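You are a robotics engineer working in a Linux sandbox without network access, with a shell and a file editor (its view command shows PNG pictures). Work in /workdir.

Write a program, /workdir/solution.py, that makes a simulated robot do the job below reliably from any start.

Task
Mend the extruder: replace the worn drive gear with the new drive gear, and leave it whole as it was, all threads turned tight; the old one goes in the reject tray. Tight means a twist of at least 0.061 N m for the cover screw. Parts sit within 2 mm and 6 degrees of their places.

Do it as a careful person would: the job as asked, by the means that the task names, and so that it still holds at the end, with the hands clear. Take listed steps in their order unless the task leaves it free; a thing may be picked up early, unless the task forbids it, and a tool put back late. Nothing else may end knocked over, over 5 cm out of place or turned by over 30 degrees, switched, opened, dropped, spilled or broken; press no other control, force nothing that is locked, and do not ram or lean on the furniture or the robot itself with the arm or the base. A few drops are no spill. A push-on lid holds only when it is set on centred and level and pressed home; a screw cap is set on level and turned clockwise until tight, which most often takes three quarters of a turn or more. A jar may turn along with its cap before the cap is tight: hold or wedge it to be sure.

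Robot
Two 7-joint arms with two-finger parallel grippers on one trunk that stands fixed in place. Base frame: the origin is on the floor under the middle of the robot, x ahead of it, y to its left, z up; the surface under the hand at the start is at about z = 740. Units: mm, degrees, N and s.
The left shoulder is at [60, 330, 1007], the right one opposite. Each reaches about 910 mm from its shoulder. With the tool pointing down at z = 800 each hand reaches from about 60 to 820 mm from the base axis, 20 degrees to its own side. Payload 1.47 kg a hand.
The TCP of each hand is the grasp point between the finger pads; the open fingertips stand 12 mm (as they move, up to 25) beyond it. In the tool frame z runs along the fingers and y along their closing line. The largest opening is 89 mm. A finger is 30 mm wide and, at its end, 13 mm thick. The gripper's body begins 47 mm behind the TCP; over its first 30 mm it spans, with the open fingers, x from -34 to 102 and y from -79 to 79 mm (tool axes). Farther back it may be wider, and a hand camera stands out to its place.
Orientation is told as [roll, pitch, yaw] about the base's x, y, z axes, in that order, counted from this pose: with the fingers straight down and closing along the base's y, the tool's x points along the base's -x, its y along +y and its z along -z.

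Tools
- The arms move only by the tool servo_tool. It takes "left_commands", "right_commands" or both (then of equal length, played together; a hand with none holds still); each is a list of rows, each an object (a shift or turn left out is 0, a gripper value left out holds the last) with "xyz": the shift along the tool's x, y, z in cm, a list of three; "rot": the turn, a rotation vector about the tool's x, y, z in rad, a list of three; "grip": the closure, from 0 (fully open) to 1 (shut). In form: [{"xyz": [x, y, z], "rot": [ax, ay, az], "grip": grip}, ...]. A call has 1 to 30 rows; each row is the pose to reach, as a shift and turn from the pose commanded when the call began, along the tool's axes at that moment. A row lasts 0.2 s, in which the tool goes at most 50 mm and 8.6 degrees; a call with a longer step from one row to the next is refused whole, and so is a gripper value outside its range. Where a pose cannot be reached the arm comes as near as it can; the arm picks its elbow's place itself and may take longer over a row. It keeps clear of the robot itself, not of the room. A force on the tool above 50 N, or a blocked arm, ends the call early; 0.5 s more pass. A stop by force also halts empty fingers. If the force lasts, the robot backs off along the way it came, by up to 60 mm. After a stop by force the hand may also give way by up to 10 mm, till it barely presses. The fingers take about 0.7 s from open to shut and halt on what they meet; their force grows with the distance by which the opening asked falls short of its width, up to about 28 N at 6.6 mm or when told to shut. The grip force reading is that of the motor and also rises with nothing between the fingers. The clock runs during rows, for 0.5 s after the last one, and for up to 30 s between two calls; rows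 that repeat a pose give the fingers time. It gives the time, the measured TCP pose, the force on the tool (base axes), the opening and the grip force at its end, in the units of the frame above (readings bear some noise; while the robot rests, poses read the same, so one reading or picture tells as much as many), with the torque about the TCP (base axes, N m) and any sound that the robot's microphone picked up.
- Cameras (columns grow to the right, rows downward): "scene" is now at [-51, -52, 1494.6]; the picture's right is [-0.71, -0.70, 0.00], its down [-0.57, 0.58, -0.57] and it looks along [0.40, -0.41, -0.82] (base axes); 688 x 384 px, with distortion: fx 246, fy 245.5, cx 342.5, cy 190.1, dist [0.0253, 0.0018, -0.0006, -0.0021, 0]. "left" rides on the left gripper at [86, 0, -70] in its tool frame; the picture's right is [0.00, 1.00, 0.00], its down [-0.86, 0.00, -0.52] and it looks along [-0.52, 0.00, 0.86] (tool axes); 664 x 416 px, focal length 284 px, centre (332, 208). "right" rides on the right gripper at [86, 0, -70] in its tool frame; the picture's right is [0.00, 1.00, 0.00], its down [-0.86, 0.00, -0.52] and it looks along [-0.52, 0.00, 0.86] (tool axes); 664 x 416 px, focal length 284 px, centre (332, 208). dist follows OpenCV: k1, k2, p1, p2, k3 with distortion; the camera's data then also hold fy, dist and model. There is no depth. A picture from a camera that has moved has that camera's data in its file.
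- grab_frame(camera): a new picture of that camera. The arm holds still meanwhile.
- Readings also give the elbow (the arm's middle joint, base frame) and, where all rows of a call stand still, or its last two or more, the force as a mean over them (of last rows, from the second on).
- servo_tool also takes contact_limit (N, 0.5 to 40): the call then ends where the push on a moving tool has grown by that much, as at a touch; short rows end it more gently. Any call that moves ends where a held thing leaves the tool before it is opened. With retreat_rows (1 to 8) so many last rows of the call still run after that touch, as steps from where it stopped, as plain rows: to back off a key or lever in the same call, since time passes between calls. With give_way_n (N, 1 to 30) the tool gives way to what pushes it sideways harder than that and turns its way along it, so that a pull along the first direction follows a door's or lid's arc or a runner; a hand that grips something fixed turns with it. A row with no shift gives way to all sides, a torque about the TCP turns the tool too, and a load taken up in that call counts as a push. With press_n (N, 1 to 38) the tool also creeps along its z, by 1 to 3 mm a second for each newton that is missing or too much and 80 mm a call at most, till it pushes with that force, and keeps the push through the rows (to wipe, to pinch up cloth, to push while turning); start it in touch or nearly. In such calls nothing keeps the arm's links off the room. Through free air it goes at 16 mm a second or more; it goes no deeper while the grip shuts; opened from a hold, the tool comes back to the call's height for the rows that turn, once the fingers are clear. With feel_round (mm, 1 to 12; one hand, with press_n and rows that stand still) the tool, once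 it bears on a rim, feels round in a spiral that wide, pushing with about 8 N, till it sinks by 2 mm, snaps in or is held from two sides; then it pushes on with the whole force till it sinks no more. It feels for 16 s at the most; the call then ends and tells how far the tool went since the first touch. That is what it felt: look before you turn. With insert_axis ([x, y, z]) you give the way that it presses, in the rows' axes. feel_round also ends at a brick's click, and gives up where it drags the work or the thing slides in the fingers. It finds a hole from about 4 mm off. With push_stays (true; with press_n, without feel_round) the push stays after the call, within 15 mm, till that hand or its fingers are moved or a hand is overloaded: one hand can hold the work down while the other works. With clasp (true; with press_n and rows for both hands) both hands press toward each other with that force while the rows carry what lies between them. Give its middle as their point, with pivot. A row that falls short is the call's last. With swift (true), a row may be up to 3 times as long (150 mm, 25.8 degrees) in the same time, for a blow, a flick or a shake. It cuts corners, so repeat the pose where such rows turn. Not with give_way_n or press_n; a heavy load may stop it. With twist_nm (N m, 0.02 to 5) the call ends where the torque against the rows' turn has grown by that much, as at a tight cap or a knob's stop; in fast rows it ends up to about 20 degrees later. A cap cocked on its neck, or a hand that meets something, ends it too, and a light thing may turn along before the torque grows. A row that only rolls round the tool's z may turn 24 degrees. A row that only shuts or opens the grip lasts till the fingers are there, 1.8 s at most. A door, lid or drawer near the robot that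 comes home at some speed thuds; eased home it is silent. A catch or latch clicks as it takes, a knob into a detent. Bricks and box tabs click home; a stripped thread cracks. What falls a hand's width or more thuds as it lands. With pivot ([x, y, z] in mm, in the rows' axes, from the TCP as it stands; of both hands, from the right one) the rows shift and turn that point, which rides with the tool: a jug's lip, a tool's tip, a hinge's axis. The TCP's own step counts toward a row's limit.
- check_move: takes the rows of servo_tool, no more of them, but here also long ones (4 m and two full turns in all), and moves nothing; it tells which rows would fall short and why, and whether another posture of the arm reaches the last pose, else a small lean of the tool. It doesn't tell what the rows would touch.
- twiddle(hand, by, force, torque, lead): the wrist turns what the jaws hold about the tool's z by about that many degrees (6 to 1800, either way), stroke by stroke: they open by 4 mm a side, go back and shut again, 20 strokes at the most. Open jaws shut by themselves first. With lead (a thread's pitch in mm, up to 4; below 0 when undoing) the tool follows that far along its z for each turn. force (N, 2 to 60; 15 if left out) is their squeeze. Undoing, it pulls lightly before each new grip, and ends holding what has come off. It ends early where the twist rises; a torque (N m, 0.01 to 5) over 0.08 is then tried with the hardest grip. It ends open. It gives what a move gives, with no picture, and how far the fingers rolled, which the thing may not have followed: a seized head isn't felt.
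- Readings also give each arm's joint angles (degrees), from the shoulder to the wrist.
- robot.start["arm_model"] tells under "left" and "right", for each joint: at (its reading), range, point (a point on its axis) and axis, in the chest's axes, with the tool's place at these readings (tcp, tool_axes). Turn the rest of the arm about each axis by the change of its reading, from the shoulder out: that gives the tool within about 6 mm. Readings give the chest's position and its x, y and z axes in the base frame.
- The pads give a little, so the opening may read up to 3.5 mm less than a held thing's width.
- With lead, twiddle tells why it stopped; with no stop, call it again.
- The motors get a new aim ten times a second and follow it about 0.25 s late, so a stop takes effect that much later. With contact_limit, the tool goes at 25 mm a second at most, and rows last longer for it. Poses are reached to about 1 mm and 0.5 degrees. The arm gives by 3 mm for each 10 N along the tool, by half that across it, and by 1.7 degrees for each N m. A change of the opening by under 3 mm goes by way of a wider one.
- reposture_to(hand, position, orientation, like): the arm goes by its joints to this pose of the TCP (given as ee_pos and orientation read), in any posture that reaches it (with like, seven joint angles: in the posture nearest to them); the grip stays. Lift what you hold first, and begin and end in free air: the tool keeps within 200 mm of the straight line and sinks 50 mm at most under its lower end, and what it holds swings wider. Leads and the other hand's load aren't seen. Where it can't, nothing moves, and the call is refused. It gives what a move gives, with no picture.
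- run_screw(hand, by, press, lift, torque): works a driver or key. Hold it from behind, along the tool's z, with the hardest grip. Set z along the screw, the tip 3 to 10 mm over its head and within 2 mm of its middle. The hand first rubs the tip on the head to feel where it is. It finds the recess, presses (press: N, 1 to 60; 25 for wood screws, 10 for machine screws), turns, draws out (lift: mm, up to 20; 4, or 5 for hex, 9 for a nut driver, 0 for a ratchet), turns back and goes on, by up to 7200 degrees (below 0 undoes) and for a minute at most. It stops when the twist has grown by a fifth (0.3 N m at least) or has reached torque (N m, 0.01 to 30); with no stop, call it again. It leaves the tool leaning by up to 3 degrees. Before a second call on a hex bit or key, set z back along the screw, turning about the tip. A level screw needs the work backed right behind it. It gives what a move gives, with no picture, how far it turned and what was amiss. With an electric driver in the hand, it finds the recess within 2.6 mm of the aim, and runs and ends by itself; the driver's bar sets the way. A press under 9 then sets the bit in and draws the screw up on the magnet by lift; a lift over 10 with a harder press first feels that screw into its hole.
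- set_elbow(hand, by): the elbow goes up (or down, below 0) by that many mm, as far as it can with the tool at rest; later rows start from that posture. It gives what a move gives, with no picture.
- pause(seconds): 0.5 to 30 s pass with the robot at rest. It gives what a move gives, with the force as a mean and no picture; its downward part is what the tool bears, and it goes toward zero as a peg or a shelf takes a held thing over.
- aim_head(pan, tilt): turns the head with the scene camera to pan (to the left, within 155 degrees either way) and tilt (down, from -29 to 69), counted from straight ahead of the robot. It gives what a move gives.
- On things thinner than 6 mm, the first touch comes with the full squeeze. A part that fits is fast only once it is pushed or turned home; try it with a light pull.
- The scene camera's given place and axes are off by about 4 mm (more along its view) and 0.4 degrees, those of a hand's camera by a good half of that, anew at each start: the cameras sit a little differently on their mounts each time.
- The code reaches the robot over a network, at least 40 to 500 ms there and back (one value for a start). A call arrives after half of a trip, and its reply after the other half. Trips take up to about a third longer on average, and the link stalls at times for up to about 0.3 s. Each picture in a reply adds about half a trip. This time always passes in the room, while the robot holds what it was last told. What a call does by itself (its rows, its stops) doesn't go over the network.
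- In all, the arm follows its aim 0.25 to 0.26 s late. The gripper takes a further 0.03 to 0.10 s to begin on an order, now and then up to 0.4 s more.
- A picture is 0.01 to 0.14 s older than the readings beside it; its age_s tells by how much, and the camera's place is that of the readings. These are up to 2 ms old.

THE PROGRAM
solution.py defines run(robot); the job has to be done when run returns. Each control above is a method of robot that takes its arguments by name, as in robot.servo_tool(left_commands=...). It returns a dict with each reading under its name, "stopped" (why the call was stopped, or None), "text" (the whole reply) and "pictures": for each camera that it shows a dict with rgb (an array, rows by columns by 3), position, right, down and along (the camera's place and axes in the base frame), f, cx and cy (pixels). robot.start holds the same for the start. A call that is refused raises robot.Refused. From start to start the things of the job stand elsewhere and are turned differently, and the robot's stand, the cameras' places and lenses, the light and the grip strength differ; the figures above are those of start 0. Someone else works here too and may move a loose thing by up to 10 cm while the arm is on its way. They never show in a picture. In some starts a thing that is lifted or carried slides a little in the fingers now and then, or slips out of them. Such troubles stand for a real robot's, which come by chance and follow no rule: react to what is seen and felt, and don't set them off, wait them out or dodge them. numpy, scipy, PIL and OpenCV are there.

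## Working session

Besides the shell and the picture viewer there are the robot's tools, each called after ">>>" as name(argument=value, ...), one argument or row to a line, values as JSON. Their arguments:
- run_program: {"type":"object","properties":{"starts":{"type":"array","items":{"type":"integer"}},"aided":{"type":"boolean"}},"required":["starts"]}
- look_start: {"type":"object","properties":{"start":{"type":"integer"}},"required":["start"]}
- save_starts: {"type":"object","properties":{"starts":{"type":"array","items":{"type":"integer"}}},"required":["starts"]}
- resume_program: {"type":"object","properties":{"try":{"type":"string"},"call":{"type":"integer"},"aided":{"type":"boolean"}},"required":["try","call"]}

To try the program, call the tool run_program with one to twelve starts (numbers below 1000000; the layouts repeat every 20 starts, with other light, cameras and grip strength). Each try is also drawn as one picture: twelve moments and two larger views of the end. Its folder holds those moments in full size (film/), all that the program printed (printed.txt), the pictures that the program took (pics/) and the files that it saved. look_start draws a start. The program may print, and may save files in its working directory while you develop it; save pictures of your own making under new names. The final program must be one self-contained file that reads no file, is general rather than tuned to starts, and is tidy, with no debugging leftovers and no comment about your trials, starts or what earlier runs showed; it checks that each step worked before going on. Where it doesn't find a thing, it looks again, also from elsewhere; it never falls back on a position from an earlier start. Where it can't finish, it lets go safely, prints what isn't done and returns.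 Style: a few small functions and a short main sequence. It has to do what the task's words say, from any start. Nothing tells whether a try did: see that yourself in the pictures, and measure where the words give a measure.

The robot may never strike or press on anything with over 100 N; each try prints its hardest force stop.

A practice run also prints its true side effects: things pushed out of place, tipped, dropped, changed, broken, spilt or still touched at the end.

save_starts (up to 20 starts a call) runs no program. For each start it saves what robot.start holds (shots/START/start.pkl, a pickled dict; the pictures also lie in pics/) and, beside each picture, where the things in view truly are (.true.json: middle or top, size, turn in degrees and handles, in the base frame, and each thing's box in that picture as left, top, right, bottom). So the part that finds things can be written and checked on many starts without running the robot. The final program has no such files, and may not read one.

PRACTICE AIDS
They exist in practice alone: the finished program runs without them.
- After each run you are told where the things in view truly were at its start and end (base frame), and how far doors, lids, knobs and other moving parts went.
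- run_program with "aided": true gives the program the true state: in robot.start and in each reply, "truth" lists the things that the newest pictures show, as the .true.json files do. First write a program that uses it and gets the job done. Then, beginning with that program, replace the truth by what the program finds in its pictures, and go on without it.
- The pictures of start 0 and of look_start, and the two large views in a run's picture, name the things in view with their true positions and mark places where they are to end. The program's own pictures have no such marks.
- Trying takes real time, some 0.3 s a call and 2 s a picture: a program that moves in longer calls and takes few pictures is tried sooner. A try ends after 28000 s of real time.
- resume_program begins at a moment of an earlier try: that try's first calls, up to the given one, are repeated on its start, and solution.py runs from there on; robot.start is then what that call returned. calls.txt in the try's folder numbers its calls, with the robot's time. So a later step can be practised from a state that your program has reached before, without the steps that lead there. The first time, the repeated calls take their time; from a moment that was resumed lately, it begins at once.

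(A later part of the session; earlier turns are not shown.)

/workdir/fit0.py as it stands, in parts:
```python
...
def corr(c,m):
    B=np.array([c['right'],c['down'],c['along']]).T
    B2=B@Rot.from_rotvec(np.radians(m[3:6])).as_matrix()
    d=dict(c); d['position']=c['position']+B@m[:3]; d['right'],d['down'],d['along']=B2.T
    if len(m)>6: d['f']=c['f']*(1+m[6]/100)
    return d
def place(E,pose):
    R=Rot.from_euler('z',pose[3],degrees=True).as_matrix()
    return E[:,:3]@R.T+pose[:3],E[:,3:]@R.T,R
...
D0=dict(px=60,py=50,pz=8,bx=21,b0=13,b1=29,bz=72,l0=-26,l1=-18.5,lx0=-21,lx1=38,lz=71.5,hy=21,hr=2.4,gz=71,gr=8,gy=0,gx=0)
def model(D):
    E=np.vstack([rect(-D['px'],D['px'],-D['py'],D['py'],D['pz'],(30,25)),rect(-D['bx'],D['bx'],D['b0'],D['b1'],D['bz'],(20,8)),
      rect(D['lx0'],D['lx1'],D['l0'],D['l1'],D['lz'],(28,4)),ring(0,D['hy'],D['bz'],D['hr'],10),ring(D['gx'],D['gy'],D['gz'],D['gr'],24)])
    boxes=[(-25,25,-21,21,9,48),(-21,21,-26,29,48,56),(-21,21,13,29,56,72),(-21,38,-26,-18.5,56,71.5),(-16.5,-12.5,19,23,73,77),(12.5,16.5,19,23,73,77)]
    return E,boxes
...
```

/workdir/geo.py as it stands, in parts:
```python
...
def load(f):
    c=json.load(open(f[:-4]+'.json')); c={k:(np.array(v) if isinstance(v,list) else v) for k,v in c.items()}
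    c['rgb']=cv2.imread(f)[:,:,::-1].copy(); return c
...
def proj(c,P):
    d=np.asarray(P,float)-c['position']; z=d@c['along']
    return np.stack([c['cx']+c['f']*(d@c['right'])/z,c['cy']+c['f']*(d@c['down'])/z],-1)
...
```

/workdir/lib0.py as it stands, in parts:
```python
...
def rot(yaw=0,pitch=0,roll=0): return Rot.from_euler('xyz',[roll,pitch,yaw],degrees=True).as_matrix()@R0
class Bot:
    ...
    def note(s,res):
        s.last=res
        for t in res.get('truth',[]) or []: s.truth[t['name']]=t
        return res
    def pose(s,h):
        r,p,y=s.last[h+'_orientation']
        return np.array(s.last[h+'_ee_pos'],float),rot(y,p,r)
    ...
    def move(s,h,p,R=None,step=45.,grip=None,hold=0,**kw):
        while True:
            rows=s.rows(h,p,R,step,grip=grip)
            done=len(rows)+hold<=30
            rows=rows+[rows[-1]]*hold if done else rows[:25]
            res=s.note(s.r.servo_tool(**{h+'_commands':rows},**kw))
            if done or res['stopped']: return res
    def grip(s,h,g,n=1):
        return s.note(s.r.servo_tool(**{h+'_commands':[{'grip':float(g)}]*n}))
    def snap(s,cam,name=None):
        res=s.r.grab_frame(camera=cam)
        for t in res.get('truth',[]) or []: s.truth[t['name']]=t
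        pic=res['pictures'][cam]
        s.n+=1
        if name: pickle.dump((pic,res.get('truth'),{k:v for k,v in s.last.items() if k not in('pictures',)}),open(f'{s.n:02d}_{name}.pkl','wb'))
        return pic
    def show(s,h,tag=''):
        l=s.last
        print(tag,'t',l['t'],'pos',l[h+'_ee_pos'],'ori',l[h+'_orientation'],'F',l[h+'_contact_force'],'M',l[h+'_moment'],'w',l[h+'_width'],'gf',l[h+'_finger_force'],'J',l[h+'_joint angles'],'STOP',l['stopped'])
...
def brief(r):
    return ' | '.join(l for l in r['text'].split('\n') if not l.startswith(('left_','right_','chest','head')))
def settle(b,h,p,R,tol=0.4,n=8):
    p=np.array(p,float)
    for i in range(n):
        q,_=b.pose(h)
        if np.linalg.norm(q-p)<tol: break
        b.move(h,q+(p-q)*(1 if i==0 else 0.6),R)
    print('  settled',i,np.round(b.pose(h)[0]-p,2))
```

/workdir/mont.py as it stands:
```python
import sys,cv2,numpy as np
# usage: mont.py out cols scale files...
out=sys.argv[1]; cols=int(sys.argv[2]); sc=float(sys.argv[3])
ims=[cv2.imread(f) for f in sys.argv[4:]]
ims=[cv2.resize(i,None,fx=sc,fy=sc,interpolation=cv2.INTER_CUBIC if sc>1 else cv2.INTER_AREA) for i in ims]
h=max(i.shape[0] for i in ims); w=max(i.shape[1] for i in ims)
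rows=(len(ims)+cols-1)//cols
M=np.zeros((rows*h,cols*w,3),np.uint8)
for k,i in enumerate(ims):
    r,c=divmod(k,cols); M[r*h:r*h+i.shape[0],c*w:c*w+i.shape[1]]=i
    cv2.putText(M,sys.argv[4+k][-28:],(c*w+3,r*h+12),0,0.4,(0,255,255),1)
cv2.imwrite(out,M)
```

```bash
cd /workdir; cut -c1-70,125-200 runs/008_start2/printed.txt; cat > fit2.py <<'E'
from fit0 import *
np.set_printoptions(suppress=True,linewidth=200)
fs=sorted(glob.glob('runs/008_start2/*.pkl'))
D=dict(D0,b1=29.2,b0=13.2,l0=-26.2,l1=-18.3,hy=21.2)
E,boxes=model(D)
out=[]
for f in fs:
    c,t,d=pickle.load(open(f,'rb')); c['img']=c['rgb'].astype(np.float32)
    r,p,y=d['right_orientation']; R=rot(y,p,r)
    c2=dict(c); c2['position']=np.array(d['right_ee_pos'])+R@[85.7,0,-70]; c2['along']=R@[-.5175,0,.8557]; c2['right']=R@[0,1,0]; c2['down']=np.cross(c2['along'],c2['right'])
    # homography-free check: where do fixed points land, measured vs predicted
    out.append((c,c2))
g0=cv2.cvtColor(out[0][0]['rgb'],cv2.COLOR_RGB2GRAY)
cc=corr(out[0][1],np.array([-1,1.8,0,0,0,0.]))
P,T,Rl=place(np.array([[0,21.2,72,1,0,0],[0,0,71,1,0,0],[60,-50,8,1,0,0],[-60,-50,8,1,0,0.]]),np.array([437.4,26,748,-64.3]))
p0=proj(cc,P).astype(np.float32)
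for c,c2 in out:
    g=cv2.cvtColor(c['rgb'],cv2.COLOR_RGB2GRAY)
    guess=(p0+proj(c,P)-proj(out[0][0],P)).astype(np.float32)
    p1,st,_=cv2.calcOpticalFlowPyrLK(g0,g,p0,guess.copy(),winSize=(17,17),maxLevel=1,flags=cv2.OPTFLOW_USE_INITIAL_FLOW)
    print('cam',np.round((p1-guess).ravel(),1),'tcp',np.round((p1-(p0+proj(c2,P)-proj(out[0][1],P))).ravel(),1))
E
python3 fit2.py
```

```text
 t 289.3 pos [456.9, 37.1, 858.9] ori [0.0, 28.1, 26.1] F [-0.2, 0.0, 9, 40.7, 69.7, -19.0, 95.3, -152.2] STOP None
 t 291.2 pos [456.9, 36.2, 859.4] ori [0.7, 28.4, 26.5] F [0.4, -0.7, , 41.0, 69.8, -18.6, 95.4, -152.6] STOP None
 t 293.0 pos [456.8, 34.6, 859.4] ori [-1.0, 28.1, 24.8] F [0.9, -0.2,5, 40.4, 70.1, -19.1, 95.3, -151.2] STOP None
 t 294.8 pos [458.6, 35.8, 859.4] ori [0.3, 28.2, 25.9] F [0.1, -0.3, 1, 40.7, 69.4, -18.8, 95.4, -152.3] STOP None
 t 296.6 pos [457.3, 36.8, 859.4] ori [0.3, 28.2, 25.9] F [0.0, -0.5,  40.8, 69.5, -18.8, 95.4, -152.2] STOP None
 t 298.5 pos [459.6, 35.8, 858.2] ori [-0.5, 27.9, 25.6] F [-0.8, 0.9,, 40.4, 69.3, -19.3, 95.4, -152.0] STOP None
 t 300.3 pos [459.8, 35.5, 861.0] ori [-0.5, 27.9, 26.1] F [0.0, 0.2, 0, 40.5, 69.1, -19.4, 95.8, -152.4] STOP None
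 t 302.1 pos [457.6, 37.0, 861.1] ori [1.3, 28.2, 27.0] F [-0.5, -0.1,.0, 41.1, 69.5, -18.5, 95.3, -153.0] STOP None
 t 303.9 pos [456.7, 36.0, 860.2] ori [1.3, 28.2, 26.9] F [0.0, -1.0, .7, 41.2, 70.2, -18.5, 95.0, -153.0] STOP None
 t 305.7 pos [458.7, 34.8, 858.4] ori [-0.9, 28.4, 25.5] F [-0.7, -0.1.3, 40.3, 68.9, -19.3, 96.1, -151.9] STOP None
 t 307.6 pos [457.3, 36.9, 859.3] ori [-0.6, 27.7, 26.7] F [-0.1, 0.9, 40.7, 69.8, -19.6, 95.3, -152.5] STOP None
 t 309.4 pos [456.4, 36.8, 859.5] ori [0.9, 28.3, 26.9] F [0.4, 0.6, -9, 41.0, 70.0, -18.7, 95.2, -152.9] STOP None
repeat
 t 312.2 pos [456.3, 36.5, 859.8] ori [0.9, 28.3, 26.9] F [-0.6, -0.9,, 41.0, 70.1, -18.6, 95.2, -152.8] STOP None
 t 315.1 pos [456.7, 36.8, 859.9] ori [0.9, 28.3, 26.9] F [-0.5, -0.2,9, 41.0, 69.8, -18.7, 95.3, -152.9] STOP None
 t 317.9 pos [457.5, 35.3, 860.4] ori [0.9, 28.3, 26.9] F [0.3, -0.4,  41.0, 69.9, -18.6, 95.4, -153.0] STOP None
 t 320.7 pos [457.1, 36.4, 861.0] ori [0.9, 28.3, 26.9] F [-0.1, 0.7, , 41.0, 69.7, -18.6, 95.4, -152.9] STOP None
 t 323.6 pos [456.8, 36.7, 859.9] ori [0.9, 28.3, 26.9] F [0.0, -0.2, , 41.0, 69.8, -18.6, 95.3, -152.9] STOP None
 t 326.4 pos [457.8, 36.6, 859.5] ori [0.9, 28.3, 26.8] F [-0.4, 0.0, 1, 40.9, 69.5, -18.7, 95.4, -153.0] STOP None
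 t 329.2 pos [457.3, 37.2, 859.5] ori [0.9, 28.3, 26.9] F [0.3, 0.1, 0, 40.9, 69.5, -18.7, 95.4, -152.9] STOP None
 t 332.1 pos [456.6, 37.4, 860.0] ori [0.9, 28.3, 26.9] F [-0.3, -0.6,0, 40.9, 69.5, -18.6, 95.4, -152.9] STOP None
small steps
 t 333.7 pos [456.5, 37.4, 860.0] ori [0.9, 28.3, 26.9] F [0.3, -0.4, , 40.9, 69.6, -18.6, 95.4, -152.9] STOP None
 t 334.8 pos [456.5, 37.4, 860.0] ori [0.9, 28.3, 26.9] F [0.0, -0.1,  40.9, 69.6, -18.6, 95.4, -152.9] STOP None
 t 335.8 pos [456.5, 37.4, 860.0] ori [0.9, 28.3, 26.9] F [0.5, -0.5, 0, 40.9, 69.6, -18.6, 95.4, -152.9] STOP None
 t 336.9 pos [457.8, 36.5, 860.0] ori [0.9, 28.3, 26.9] F [-0.3, 0.0, 0, 40.9, 69.5, -18.7, 95.5, -153.0] STOP None
 t 337.9 pos [457.7, 36.6, 860.0] ori [0.9, 28.3, 26.9] F [0.6, 0.3, 00, 40.9, 69.5, -18.7, 95.5, -153.0] STOP None
 t 339.0 pos [457.7, 36.6, 860.0] ori [0.9, 28.3, 26.9] F [0.0, 0.5, - 40.9, 69.5, -18.7, 95.5, -153.0] STOP None
 t 340.1 pos [458.8, 36.8, 860.2] ori [0.9, 28.3, 26.9] F [-0.5, 0.0,  40.8, 69.1, -18.7, 95.6, -153.1] STOP None
 t 341.1 pos [458.7, 36.8, 860.1] ori [0.9, 28.3, 26.9] F [0.4, 0.1, 0 40.8, 69.1, -18.7, 95.6, -153.1] STOP None
 t 342.2 pos [458.7, 36.8, 860.1] ori [0.9, 28.3, 26.9] F [0.3, -0.5, 40.8, 69.1, -18.7, 95.6, -153.1] STOP None
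 t 343.2 pos [458.7, 36.8, 860.1] ori [0.9, 28.3, 26.9] F [0.5, -0.2, 2, 40.8, 69.1, -18.7, 95.6, -153.1] STOP None
 t 344.3 pos [457.5, 36.6, 860.0] ori [0.9, 28.3, 26.9] F [-0.2, -0.3,, 40.9, 69.5, -18.7, 95.4, -153.0] STOP None
 t 345.4 pos [457.6, 36.6, 860.0] ori [0.9, 28.3, 26.9] F [-0.4, 0.0,  40.9, 69.5, -18.7, 95.5, -153.0] STOP None
 t 346.4 pos [457.6, 36.6, 860.0] ori [0.9, 28.3, 26.9] F [0.1, 0.9, - 40.9, 69.5, -18.7, 95.5, -153.0] STOP None
 t 347.5 pos [457.6, 36.6, 860.0] ori [0.9, 28.3, 26.9] F [0.2, -0.5,  40.9, 69.5, -18.7, 95.5, -153.0] STOP None
 t 348.6 pos [457.6, 36.6, 860.0] ori [0.9, 28.3, 26.9] F [-0.3, 1.0,  40.9, 69.5, -18.7, 95.5, -153.0] STOP None
 t 349.6 pos [456.6, 36.6, 860.1] ori [0.9, 28.3, 26.9] F [0.6, 0.3, 01.0, 69.8, -18.6, 95.3, -152.9] STOP None
cam [0. 0. 0. 0. 0. 0. 0. 0.] tcp [ 0. -0. -0.  0.  0.  0. -0.  0.]
cam [ 0.   0.7 -0.2  0.5 21.9  9.9 -1.1  1.2] tcp [ 0.1  0.5 -0.2  0.4 21.8  9.9 -1.3  1. ]
cam [-0.2  0.   0.1  0.   7.8  7.9 -0.2  0.4] tcp [-0.4  0.1 -0.1  0.2  7.7  8.2 -0.5  0.5]
cam [-0.2  0.4 -0.2  0.2  0.3  0.4 -0.6  0.3] tcp [ 0.2  0.1  0.2 -0.1  0.6  0.2 -0.2  0.1]
cam [-0.1  0.2  0.1 -0.1  0.3  0.2 -0.4  0.2] tcp [ 0.3 -0.3  0.4 -0.5  0.6 -0.1 -0.  -0.1]
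cam [ 0.2  0.1  0.3 -0.1  0.2  9.4 -0.3  0.8] tcp [-0.1 -0.3 -0.1 -0.4 -0.1  9.5 -0.9  0.6]
cam [ 0.2  0.1  0.2  0.   0.8 -0.2 -0.4  0.2] tcp [-0.1  0.2 -0.1  0.1  0.5  0.  -0.7  0.2]
cam [ 0.5  0.1  0.4  0.1 22.2 22.1 -0.4  1.1] tcp [-0.3 -0.4 -0.4 -0.4 21.4 22.  -1.2  0.6]
cam [-0.1  0.3 -0.   0.2  1.2  0.4 -0.5  0.6] tcp [-0.3 -0.2 -0.2 -0.3  1.  -0.1 -0.7  0.1]
cam [ 0.7 -0.8  0.7 -0.4  1.1 -0.  -0.2 -0. ] tcp [-0.5 -0.1 -0.4  0.3  0.1  0.4 -1.1  0.4]
cam [-0.3 -0.2  0.3  0.2  0.6  6.3 -0.4  0.6] tcp [-0.5 -0.1 -0.1  0.3  0.2  6.6 -0.9  0.6]
cam [ 0.2 -0.4  0.2 -0.2  0.9 -0.1 -0.4  0.2] tcp [ 0.2  0.1  0.1  0.2  0.5  0.2 -0.5  0.2]
cam [ 0.2 -0.2 -0.1 -0.2 15.5  6.2 -0.7  0.6] tcp [-0.3  0.8 -0.6  0.6 14.8  6.8 -1.2  1. ]
cam [ 0.1  0.2  0.1  0.   8.3  5.7 -0.7  0.6] tcp [-0.3  0.2 -0.4  0.   7.8  5.9 -1.3  0.5]
cam [ 0.1  0.6  0.1  0.8  0.7  0.8 -0.4  1. ] tcp [ 0.1  0.1  0.1  0.4  0.6  0.6 -0.6  0.5]
cam [-0.2 -0.6 -0.4 -0.1 -0.1  0.  -0.5  0. ] tcp [-0.2 -0.2 -0.5  0.3 -0.4  0.4 -0.7  0.1]
cam [ 0.   0.2  0.2  0.1  0.6  0.4 -0.4  0.6] tcp [-0.1  0.3 -0.   0.2  0.1  0.5 -0.7  0.5]
cam [ 0.1 -0.2  0.  -0.1 13.   7.  -0.9  0.6] tcp [-0.3 -0.1 -0.4  0.1 12.8  7.1 -1.3  0.8]
cam [-0.1 -0.  -0.3  0.1  1.2  0.2 -0.8  0.3] tcp [-0.3 -0.2 -0.6  0.   0.9  0.3 -1.3  0.1]
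cam [-0.3 -0.2 -0.2  0.   1.   0.4 -0.7  0.1] tcp [-0.4 -0.4 -0.4 -0.1  0.7  0.4 -0.9 -0.2]
```

```bash
cd /workdir; cat >> lib0.py <<'E'
def tr(b,*names):
    for n in names:
        t=b.truth.get(n)
        if t: print('    T',n,t['centre'],t['size'],t['yaw'],t['tilt'],t['foot_top_z'])
def loc(o,psi,x,y,z):
    a=np.radians(psi); return np.array([o[0]+y*np.cos(a)+x*np.sin(a),o[1]+y*np.sin(a)-x*np.cos(a),z])
E
cat > ex7.py <<'E'
def run(robot):
    b=Bot(robot); h='right'
    b.note(robot.pause(seconds=0.5))
    o=(437.4,26.05); psi=25.7
    R=rot(psi); b.move(h,loc(o,psi,0,0,870),R,grip=0.7)
    for y in (-6,-4.5,-3.5,-2.5,-1.5,-0.5,1):
        b.move(h,loc(o,psi,0,y,850),R); settle(b,h,loc(o,psi,0,y,848),R)
        b.move(h,loc(o,psi,0,y,837),R,step=1,contact_limit=2); p=b.pose(h)[0]
        print('probe',y,'at y',round((p[:2]-o)@[np.cos(np.radians(psi)),np.sin(np.radians(psi))],2),'z',p[2],b.last['stopped'] is not None)
    b.move(h,loc(o,psi,0,0,860),R)
    R=rot(psi,30)
    b.move(h,loc(o,psi,0,3.1,860),R); b.snap(h,'pre'); tr(b,'extruder')
    b.move(h,loc(o,psi,0,3.1,839.3),R,step=2,contact_limit=3); b.show(h,'down'); settle(b,h,loc(o,psi,0,3.1,839.3),R)
    b.snap(h,'pre'); b.grip(h,1); b.show(h,'shut'); b.snap(h,'shut')
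    p,_=b.pose(h)
    for dz in (2,4,7,10,14,18):
        b.move(h,p+[0,0,dz],R,step=1,hold=3); b.show(h,'lift'); print('      ',b.last.get(h+'_mean force'),brief(b.last))
    b.move(h,p+[0,0,35],R); b.snap(h,'up'); tr(b,'extruder','worn drive gear')
    b.move(h,p+[0,0,60],R); b.snap(h,'up'); tr(b,'extruder','worn drive gear')
    b.move(h,[465,-171,900],rot(0,30)); b.snap(h,'tray')
    b.move(h,[465,-171,800],rot(0,30)); b.move(h,[465,-171,780],rot(0,30),step=2,contact_limit=3); b.show(h,'tray')
    b.grip(h,0.7); b.move(h,[465,-171,850],rot(0,30)); b.snap(h,'tray'); tr(b,'worn drive gear','reject tray')
    b.move(h,[465,-171,900],rot(0,30))
    b.move(h,loc(o,psi,0,3.1,900),R);b.move(h,loc(o,psi,0,20,860),R); b.snap(h,'empty')
    b.move(h,loc(o,psi,0,3.1,860),rot(psi));b.snap(h,'empty')
    b.move(h,loc(o,psi,0,3.1,860),rot(psi-90));b.snap(h,'empty')
    b.move(h,loc(o,psi,0,3.1,900),R)
E
cat lib0.py ex7.py > solution.py
```

```text
(no output)
```

>>> resume_program(
  try="007_start2",
  call=91,
  aided=true,
)

```text
start 2: the program ran to its end; ended at 411 s after 98 calls; force stops 0; side effects: none; picture: runs/009_start2/film.png
truly, at the start (base frame, mm): extruder middle [437.0, 26.0, 786.0], turned -64.0 degrees; extruder cover middle [439.0, 26.0, 824.0], turned -64.0 degrees; new drive gear middle [253.0, 117.0, 755.0], turned 148.0 degrees; cover screw middle [456.0, 35.0, 823.0], turned -64.0 degrees; reject top [465.0, -171.0, 752.0], turned -91.0 degrees; hex screwdriver middle [325.0, -159.0, 809.0], turned -91.0 degrees; reject tray middle [465.0, -171.0, 759.0], turned -91.0 degrees; extruder kit board middle [387.0, 30.0, 770.0], turned -91.0 degrees; extruder leaflet middle [679.0, 24.0, 873.0], turned -90.0 degrees
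truly, at the end (base frame, mm): extruder middle [437.0, 26.0, 786.0], turned -64.0 degrees; extruder cover middle [311.0, -2.0, 752.0], turned -90.0 degrees; new drive gear middle [253.0, 117.0, 755.0], turned 148.0 degrees; cover screw middle [330.0, -1.0, 758.0], turned 33.0 degrees; worn drive gear middle [463.0, -173.0, 759.0], turned -90.0 degrees; reject top [465.0, -171.0, 752.0], turned -91.0 degrees; extruder kit board middle [387.0, 30.0, 770.0], turned -91.0 degrees; hex screwdriver middle [325.0, -159.0, 809.0], turned -91.0 degrees; extruder leaflet middle [679.0, 24.0, 873.0], turned -90.0 degrees; reject tray middle [465.0, -171.0, 759.0], turned -91.0 degrees
72.2 pos [440.0, 27.2, 840.2] ori [0.0, 29.9, 25.7] F [1.0, 0.4, -3.8] M [0.04, -0.01, -0.03] w 16.0 gf 25.9 J [14.7, 48.8, 38.3, 76.1, -16.2, 91.9, -152.6] STOP None
       [0.89, 0.41, -2.86] t: 372.2 | right joints allow a turn about the tool's z of: [360.0, -40.0]
lift t 374.7 pos [439.8, 27.1, 845.4] ori [0.0, 29.8, 25.7] F [3.2, 0.8, -1.6] M [0.03, -0.1, 0.02] w 16.0 gf 25.9 J [14.6, 48.2, 38.5, 76.1, -16.0, 92.2, -152.5] STOP None
       [2.51, 0.44, -1.44] t: 374.7 | right joints allow a turn about the tool's z of: [360.0, -40.0] | heard: pop
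lift t 376.5 pos [439.8, 27.1, 847.2] ori [0.1, 30.0, 25.7] F [2.4, 0.2, -0.3] M [0.04, -0.08, 0.03] w 16.0 gf 25.4 J [14.6, 48.4, 38.5, 75.6, -15.9, 92.8, -152.6] STOP None
       [2.55, 0.31, 0.16] t: 376.5 | right joints allow a turn about the tool's z of: [360.0, -40.0]
lift t 378.8 pos [439.9, 27.2, 849.8] ori [0.1, 30.2, 25.8] F [0.2, 0.1, 0.8] M [0.01, -0.02, -0.03] w 16.0 gf 26.0 J [14.7, 48.4, 38.6, 75.1, -15.8, 93.4, -152.7] STOP None
       [0.97, -0.11, 0.29] t: 378.8 | right joints allow a turn about the tool's z of: [360.0, -40.0]
lift t 381.3 pos [439.7, 28.0, 854.6] ori [0.2, 30.2, 25.8] F [-0.2, 0.0, -0.7] M [0.04, 0.02, 0.01] w 16.0 gf 26.0 J [14.8, 48.2, 38.7, 74.7, -15.6, 94.0, -152.6] STOP None
       [-0.04, -0.27, -0.09] t: 381.3 | right joints allow a turn about the tool's z of: [360.0, -40.0]
lift t 383.6 pos [439.0, 27.2, 857.8] ori [-0.3, 30.1, 25.5] F [-0.2, -0.1, 0.2] M [-0.01, 0.0, -0.03] w 16.0 gf 25.5 J [14.8, 47.6, 38.7, 75.0, -15.7, 94.1, -152.3] STOP None
       [0.13, -0.23, -0.22] t: 383.6 | right joints allow a turn about the tool's z of: [360.0, -40.0]
    T extruder [437.0, 26.0, 786.0] [120.0, 100.0, 77.0] -64.0 0 [748.0, 825.0]
    T worn drive gear [437.0, 24.0, 847.0] [16.0, 16.0, 15.0] -64.0 0 [839.0, 855.0]
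    T extruder [437.0, 26.0, 786.0] [120.0, 100.0, 77.0] -64.0 0 [748.0, 825.0]
    T worn drive gear [437.0, 26.0, 872.0] [16.0, 16.0, 15.0] -64.0 0 [864.0, 879.0]
tray t 393.8 pos [465.1, -172.8, 787.7] ori [-0.2, 30.1, -0.3] F [1.0, -0.6, 1.1] M [-0.01, 0.03, 0.0] w 16.0 gf 25.7 J [-11.8, 35.1, 32.8, 106.1, -8.4, 72.7, -154.5] STOP stopped in row 10 (right hand): the force on the tool changed by as much as was asked; the commanded pose now lies on the row's line, as far along as the tool got
    T worn drive gear [463.0, -173.0, 759.0] [16.0, 16.0, 15.0] -90.0 0 [752.0, 767.0]
    T reject tray [465.0, -171.0, 759.0] [90.0, 70.0, 22.0] -91.0 0 [748.0, 770.0]
```

```bash
cd /workdir; head -24 runs/009_start2/printed.txt | cut -c1-200; P=runs/009_start2/pics;  L=($(ls $P/*_right.png | tail -10)); python3 mont.py v/a.png 2 1.4 ${L[@]:1:4}; python3 mont.py v/b.png 2 1.4 ${L[@]:6:4}; tail -3 runs/009_start2/calls.txt
```

```text
  settled 7 [ 0.21 -0.45  0.1 ]
probe -6 at y -6.86 z 845.1 True
  settled 7 [ 0.25 -0.1  -0.7 ]
probe -4.5 at y -3.92 z 845.3 True
  settled 6 [-0.05 -0.03  0.1 ]
probe -3.5 at y -3.69 z 845.0 True
  settled 7 [-0.35 -0.17 -0.2 ]
probe -2.5 at y -2.14 z 839.5 True
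  settled 7 [ 0.45 -0.3  -0.2 ]
probe -1.5 at y -1.27 z 845.0 True
  settled 5 [0.35 0.07 0.  ]
probe -0.5 at y -0.42 z 845.0 True
  settled 3 [0.1  0.32 0.  ]
probe 1 at y 1.73 z 845.1 True
    T extruder [438.0, 26.0, 786.0] [120.0, 100.0, 77.0] -64.0 0 [748.0, 825.0]
down t 364.4 pos [441.6, 28.0, 839.3] ori [0.0, 30.0, 25.7] F [0.0, -0.4, 0.3] M [-0.01, -0.04, -0.02] w 27.0 gf 0.0 J [15.0, 49.2, 38.2, 75.4, -16.3, 92.2, -152.7] STOP None
  settled 3 [-0.19  0.11 -0.1 ]
shut t 369.8 pos [440.0, 27.3, 840.2] ori [0.0, 30.0, 25.7] F [-0.1, -0.3, 0.4] M [-0.05, -0.01, 0.01] w 16.0 gf 25.9 J [14.8, 48.9, 38.3, 76.0, -16.2, 92.0, -152.6] STOP None
lift t 372.2 pos [440.0, 27.2, 840.2] ori [0.0, 29.9, 25.7] F [1.0, 0.4, -3.8] M [0.04, -0.01, -0.03] w 16.0 gf 25.9 J [14.7, 48.8, 38.3, 76.1, -16.2, 91.9, -152.6] STOP None
       [0.89, 0.41, -2.86] t: 372.2 | right joints allow a turn about the tool's z of: [360.0, -40.0]
lift t 374.7 pos [439.8, 27.1, 845.4] ori [0.0, 29.8, 25.7] F [3.2, 0.8, -1.6] M [0.03, -0.1, 0.02] w 16.0 gf 25.9 J [14.6, 48.2, 38.5, 76.1, -16.0, 92.2, -152.5] STOP None
       [2.51, 0.44, -1.44] t: 374.7 | right joints allow a turn about the tool's z of: [360.0, -40.0] | heard: pop
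lift t 376.5 pos [439.8, 27.1, 847.2] ori [0.1, 30.0, 25.7] F [2.4, 0.2, -0.3] M [0.04, -0.08, 0.03] w 16.0 gf 25.4 J [14.6, 48.4, 38.5, 75.6, -15.9, 92.8, -152.6] STOP None
       [2.55, 0.31, 0.16] t: 376.5 | right joints allow a turn about the tool's z of: [360.0, -40.0]
187 407.2 s servo_tool
188 407.6 s grab_frame
189 411.1 s servo_tool
```

View /workdir/v/a.png

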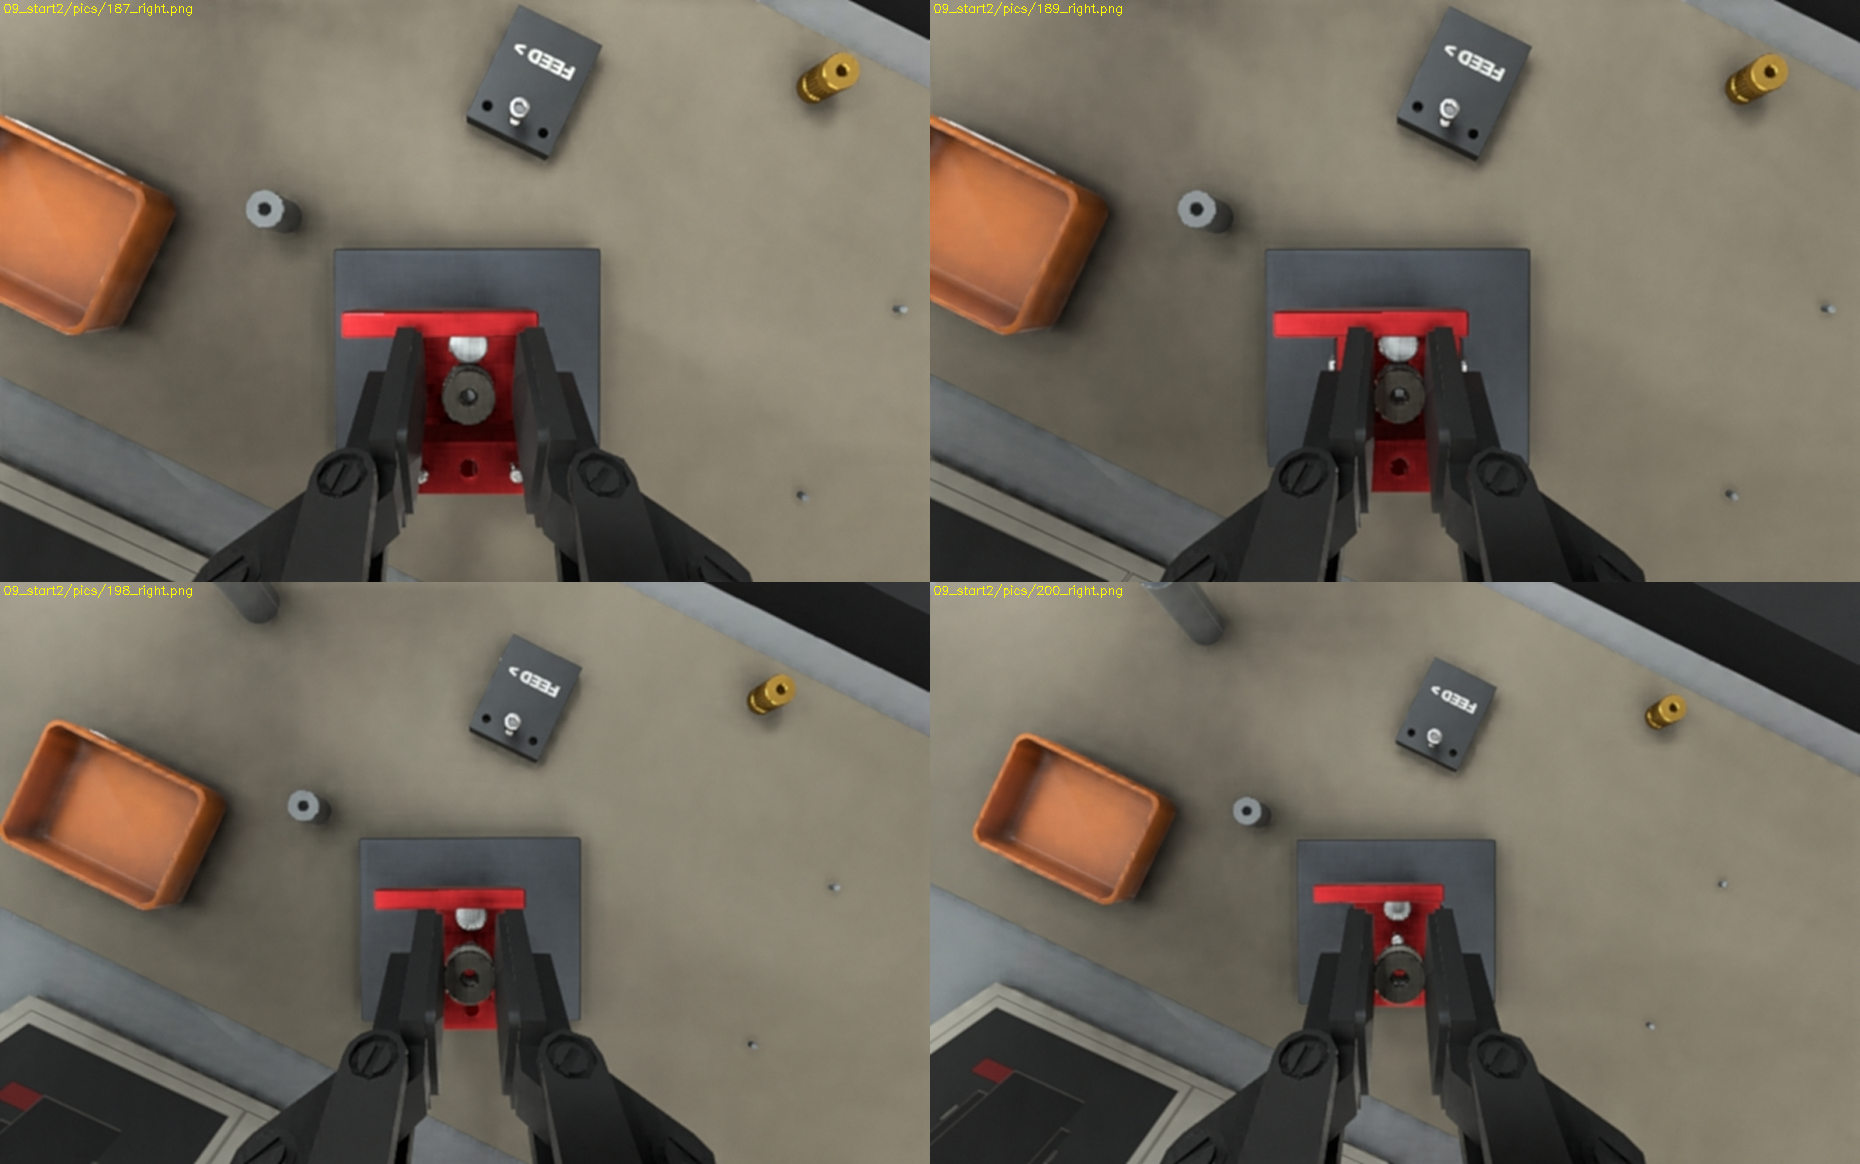

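View /workdir/v/b.png

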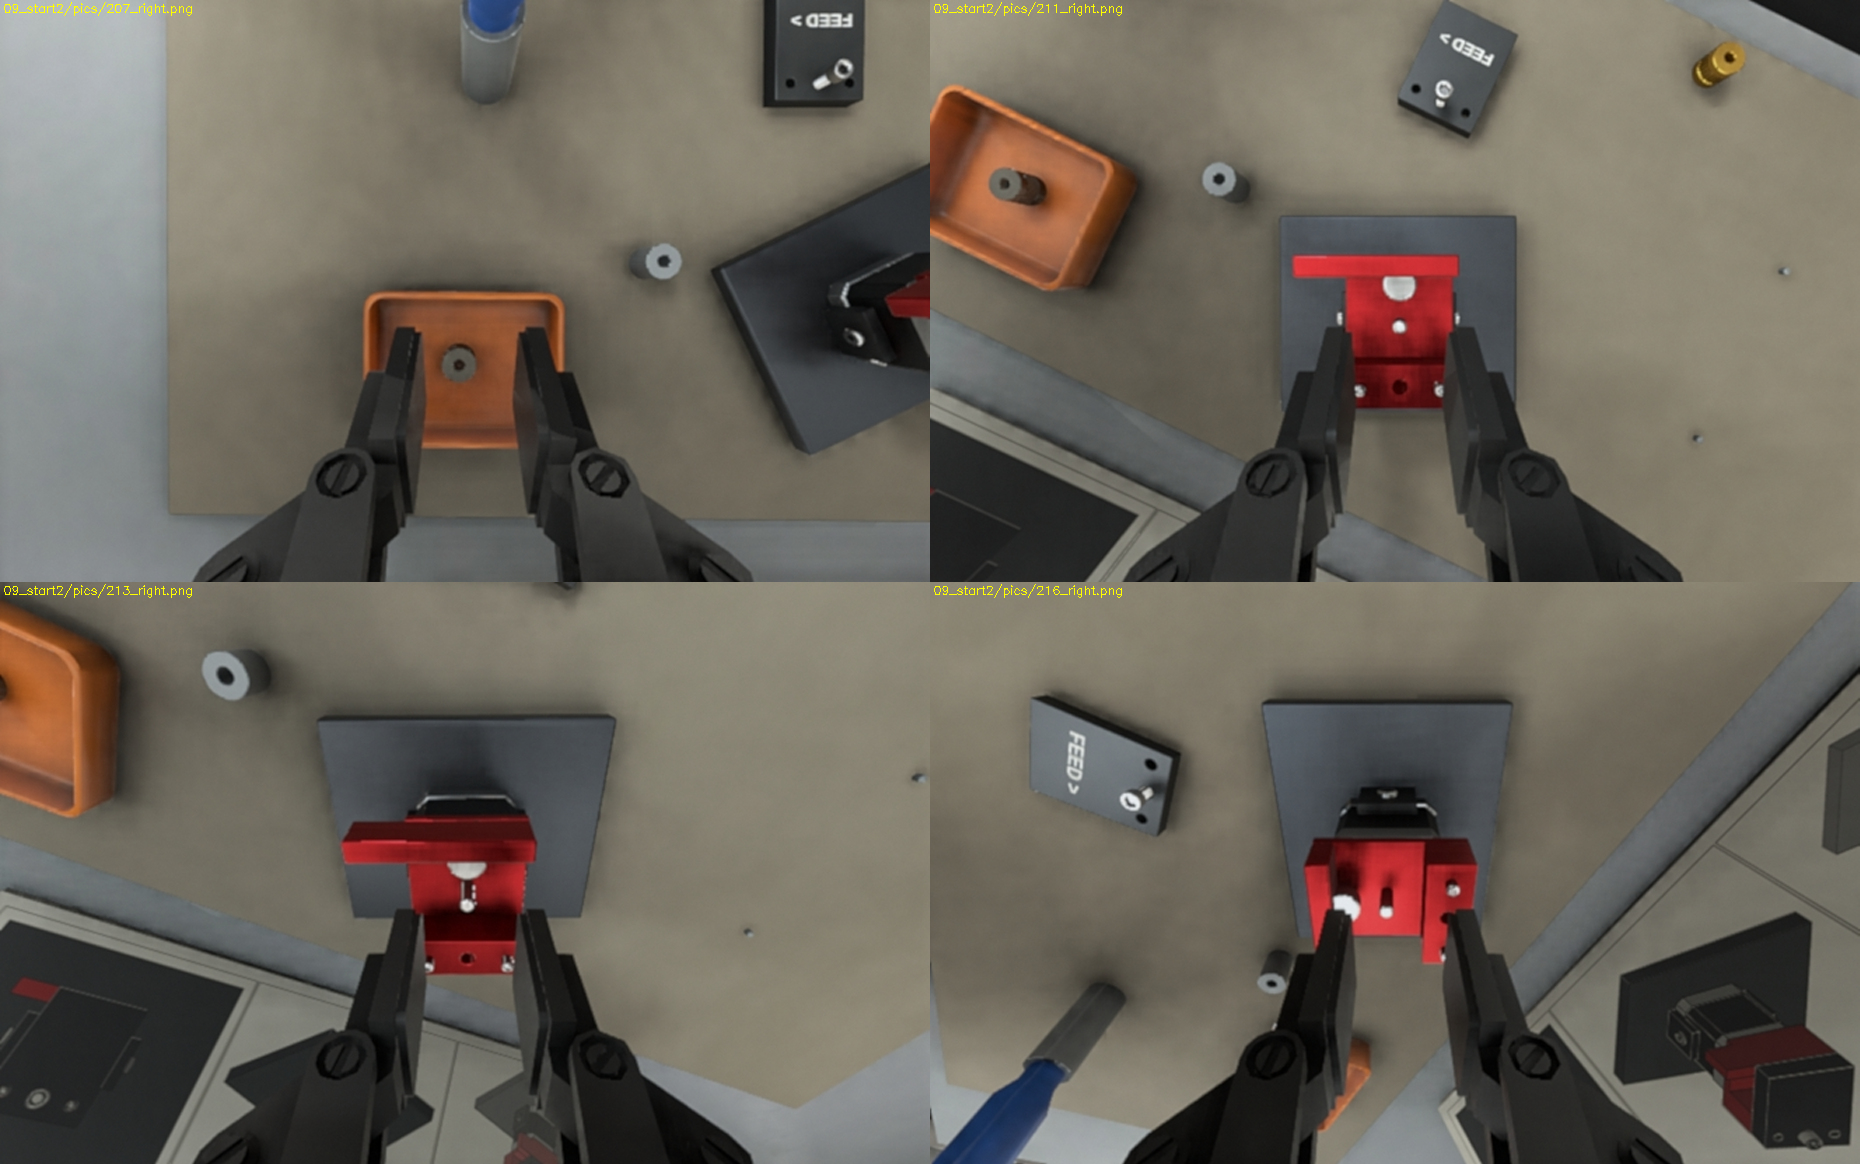

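```bash
cd /workdir; cat > ex8.py <<'E'
def run(robot):
    b=Bot(robot); h='right'
    b.note(robot.pause(seconds=0.5))
    o=(437.4,26.05); psi=25.7
    G=(253,117)
    R=rot(psi,30)
    b.move(h,loc(G,psi,0,3.1,900),R); b.move(h,loc(G,psi,0,3.1,810),R); b.snap(h,'gear')
    b.move(h,loc(G,psi,0,3.1,783.3),R,step=3,contact_limit=3); settle(b,h,loc(G,psi,0,3.1,783.3),R)
    b.snap(h,'gear'); b.grip(h,1); b.show(h,'shut'); b.snap(h,'gear')
    b.move(h,loc(G,psi,0,3.1,880),R); b.snap(h,'held'); tr(b,'new drive gear'); b.show(h)
    b.move(h,loc(o,psi,0,3.1,880),R); b.move(h,loc(o,psi,0,3.1,860),R); b.snap(h,'held'); tr(b,'new drive gear'); b.show(h)
    for dx,dy in ((3,0),(1.5,0),(1,0),(0,1.5),(0,-1.5),(0,0)):
        b.move(h,loc(o,psi,dx,3.1+dy,858),R); settle(b,h,loc(o,psi,dx,3.1+dy,856),R)
        b.move(h,loc(o,psi,dx,3.1+dy,848),R,step=1,contact_limit=3); p=b.pose(h)[0]
        print('probe',dx,dy,'at',np.round(rot(psi).T@(p-loc(o,psi,0,3.1,0)),2),b.last['stopped'] is not None, b.last[h+'_contact_force'])
    b.move(h,loc(o,psi,1.5,3.1+1.5,858),R); settle(b,h,loc(o,psi,1.5,3.1+1.5,855),R)
    Rm=b.pose(h)[1]
    r=b.note(robot.servo_tool(right_commands=[{}]*5,press_n=10,feel_round=3,insert_axis=list(Rm.T@[0,0,-1.]))); print(brief(r)); b.show(h,'felt'); print(r.keys())
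    b.snap(h,'in'); tr(b,'new drive gear','extruder')
E
cat lib0.py ex8.py > solution.py
```

```text
(no output)
```

>>> resume_program(
  try="009_start2",
  call=189,
  aided=true,
)

```text
start 2: the program ran to its end; ended at 531 s after 85 calls; force stops 0; side effects: ex motor is still touched; picture: runs/010_start2/film.png
truly, at the start (base frame, mm): extruder middle [437.0, 26.0, 786.0], turned -64.0 degrees; extruder cover middle [439.0, 26.0, 824.0], turned -64.0 degrees; new drive gear middle [253.0, 117.0, 755.0], turned 148.0 degrees; cover screw middle [456.0, 35.0, 823.0], turned -64.0 degrees; reject top [465.0, -171.0, 752.0], turned -91.0 degrees; hex screwdriver middle [325.0, -159.0, 809.0], turned -91.0 degrees; reject tray middle [465.0, -171.0, 759.0], turned -91.0 degrees; extruder kit board middle [387.0, 30.0, 770.0], turned -91.0 degrees; extruder leaflet middle [679.0, 24.0, 873.0], turned -90.0 degrees
truly, at the end (base frame, mm): extruder middle [437.0, 26.0, 786.0], turned -64.0 degrees; extruder cover middle [311.0, -2.0, 752.0], turned -90.0 degrees; new drive gear middle [286.0, 41.0, 755.0], turned 145.0 degrees; cover screw middle [330.0, -2.0, 758.0], turned 33.0 degrees; worn drive gear middle [463.0, -173.0, 759.0], turned -90.0 degrees; reject top [465.0, -171.0, 752.0], turned -91.0 degrees; extruder kit board middle [387.0, 30.0, 770.0], turned -91.0 degrees; reject tray middle [465.0, -171.0, 759.0], turned -91.0 degrees; hex screwdriver middle [325.0, -160.0, 809.0], turned -91.0 degrees; extruder leaflet middle [679.0, 24.0, 873.0], turned -90.0 degrees
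  settled 6 [-0.09 -0.14 -0.1 ]
shut t 428.3 pos [255.8, 118.1, 783.2] ori [0.2, 29.9, 25.8] F [-0.8, 0.4, -0.3] M [0.01, 0.01, 0.0] w 0.0 gf 20.2 J [22.1, 48.0, 46.4, 96.5, -14.9, 72.6, -133.4] STOP None
    T new drive gear [287.0, 42.0, 755.0] [16.0, 16.0, 15.0] 145.0 0 [748.0, 763.0]
 t 430.3 pos [256.5, 118.0, 881.3] ori [-0.3, 30.0, 25.4] F [-0.2, -0.5, 0.1] M [0.0, 0.01, -0.01] w 0.0 gf 20.4 J [19.5, 39.8, 51.4, 92.4, -9.9, 84.0, -132.8] STOP None
    T new drive gear [287.0, 42.0, 755.0] [16.0, 16.0, 15.0] 145.0 0 [748.0, 763.0]
 t 434.0 pos [440.7, 27.6, 862.5] ori [0.0, 30.2, 25.8] F [0.6, -0.3, -0.2] M [0.01, 0.01, 0.0] w 0.0 gf 20.5 J [12.4, 49.5, 43.3, 73.7, -18.6, 95.8, -150.7] STOP None
  settled 5 [ 0.21 -0.09 -0.3 ]
probe 3 0 at [ 3.80e-01 -3.81e+00 -8.48e+02] False [0.8, -0.1, -0.9]
  settled 7 [ 0.16 -0.14  0.4 ]
probe 1.5 0 at [ 1.700e-01  9.000e-02 -8.473e+02] False [0.8, -1.0, 0.0]
  settled 7 [ 0.17 -0.09  0.  ]
probe 1 0 at [ 2.000e-01 -9.000e-01 -8.471e+02] False [0.0, 0.4, -0.8]
  settled 7 [ 1.16 -0.34  0.3 ]
probe 0 1.5 at [  -1.63   -1.   -847.2 ] False [-0.4, 0.6, 0.2]
  settled 7 [ 0.36 -0.64 -0.5 ]
probe 0 -1.5 at [ 1.510e+00 -3.800e-01 -8.478e+02] False [-0.5, 0.4, -1.1]
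  settled 6 [ 0.11  0.11 -0.1 ]
probe 0 0 at [-7.200e-01  3.300e-01 -8.475e+02] False [-0.2, 0.4, -1.0]
  settled 7 [-0.2   0.41 -0.6 ]
t: 530.6 | right joints allow a turn about the tool's z of: [360.0, -40.0] | the right tool went since the first touch: [1.0, -2.9, -0.9]
felt t 530.6 pos [444.6, 24.8, 841.4] ori [0.3, 29.1, 25.7] F [3.5, 7.8, 8.1] M [0.17, -0.05, -0.04] w 0.0 gf 20.5 J [11.4, 49.9, 42.8, 76.5, -19.4, 91.8, -151.1] STOP None
dict_keys(['stopped', 'text', 't', 'left_ee_pos', 'left_orientation', 'left_contact_force', 'left_mean force', 'left_moment', 'left_width', 'left_finger_force', 'left_joint angles', 'left_elbow', 'right_ee_pos', 'right_orientation', 'right_contact_force', 'right_mean force', 'right_moment', 'right_width', 'right_finger_force', 'right_joint angles', 'right_elbow', "right joints allow a turn about the tool's z of", 'the right tool went since the first touch', 'chest position', 'chest axes', 'head pan, tilt', 'truth', 'pictures'])
    T new drive gear [286.0, 41.0, 755.0] [16.0, 16.0, 15.0] 145.0 0 [748.0, 763.0]
    T extruder [437.0, 26.0, 786.0] [120.0, 100.0, 77.0] -64.0 0 [748.0, 825.0]
```

```bash
cd /workdir; P=runs/010_start2/pics;  L=($(ls $P/*_right.png)); echo ${L[@]}; python3 mont.py v/a.png 2 1.2 ${L[@]:0:4}; head -8 <(tail -n +190 runs/010_start2/calls.txt); python3 - <<'E'
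import pickle,glob
for f in sorted(glob.glob('/workdir/runs/010_start2/*.pkl')):
    c,t,d=pickle.load(open(f,'rb')); print(f[-12:],d['t'],[(x['centre']) for x in t if x['name']=='new drive gear'])
E
```

```text
runs/010_start2/pics/222_right.png runs/010_start2/pics/231_right.png runs/010_start2/pics/233_right.png runs/010_start2/pics/235_right.png runs/010_start2/pics/238_right.png runs/010_start2/pics/308_right.png
190 412.8 s pause
191 414.7 s servo_tool
192 416.1 s servo_tool
193 416.5 s grab_frame
194 419.6 s servo_tool
195 420.6 s servo_tool
196 421.7 s servo_tool
197 422.8 s servo_tool
/01_gear.pkl 416.1 [[287.0, 42.0, 755.0]]
/02_gear.pkl 426.3 [[287.0, 42.0, 755.0]]
/03_gear.pkl 428.3 [[287.0, 42.0, 755.0]]
/04_held.pkl 430.3 [[287.0, 42.0, 755.0]]
/05_held.pkl 434.0 [[287.0, 42.0, 755.0]]
t2/06_in.pkl 530.6 [[286.0, 41.0, 755.0]]
```

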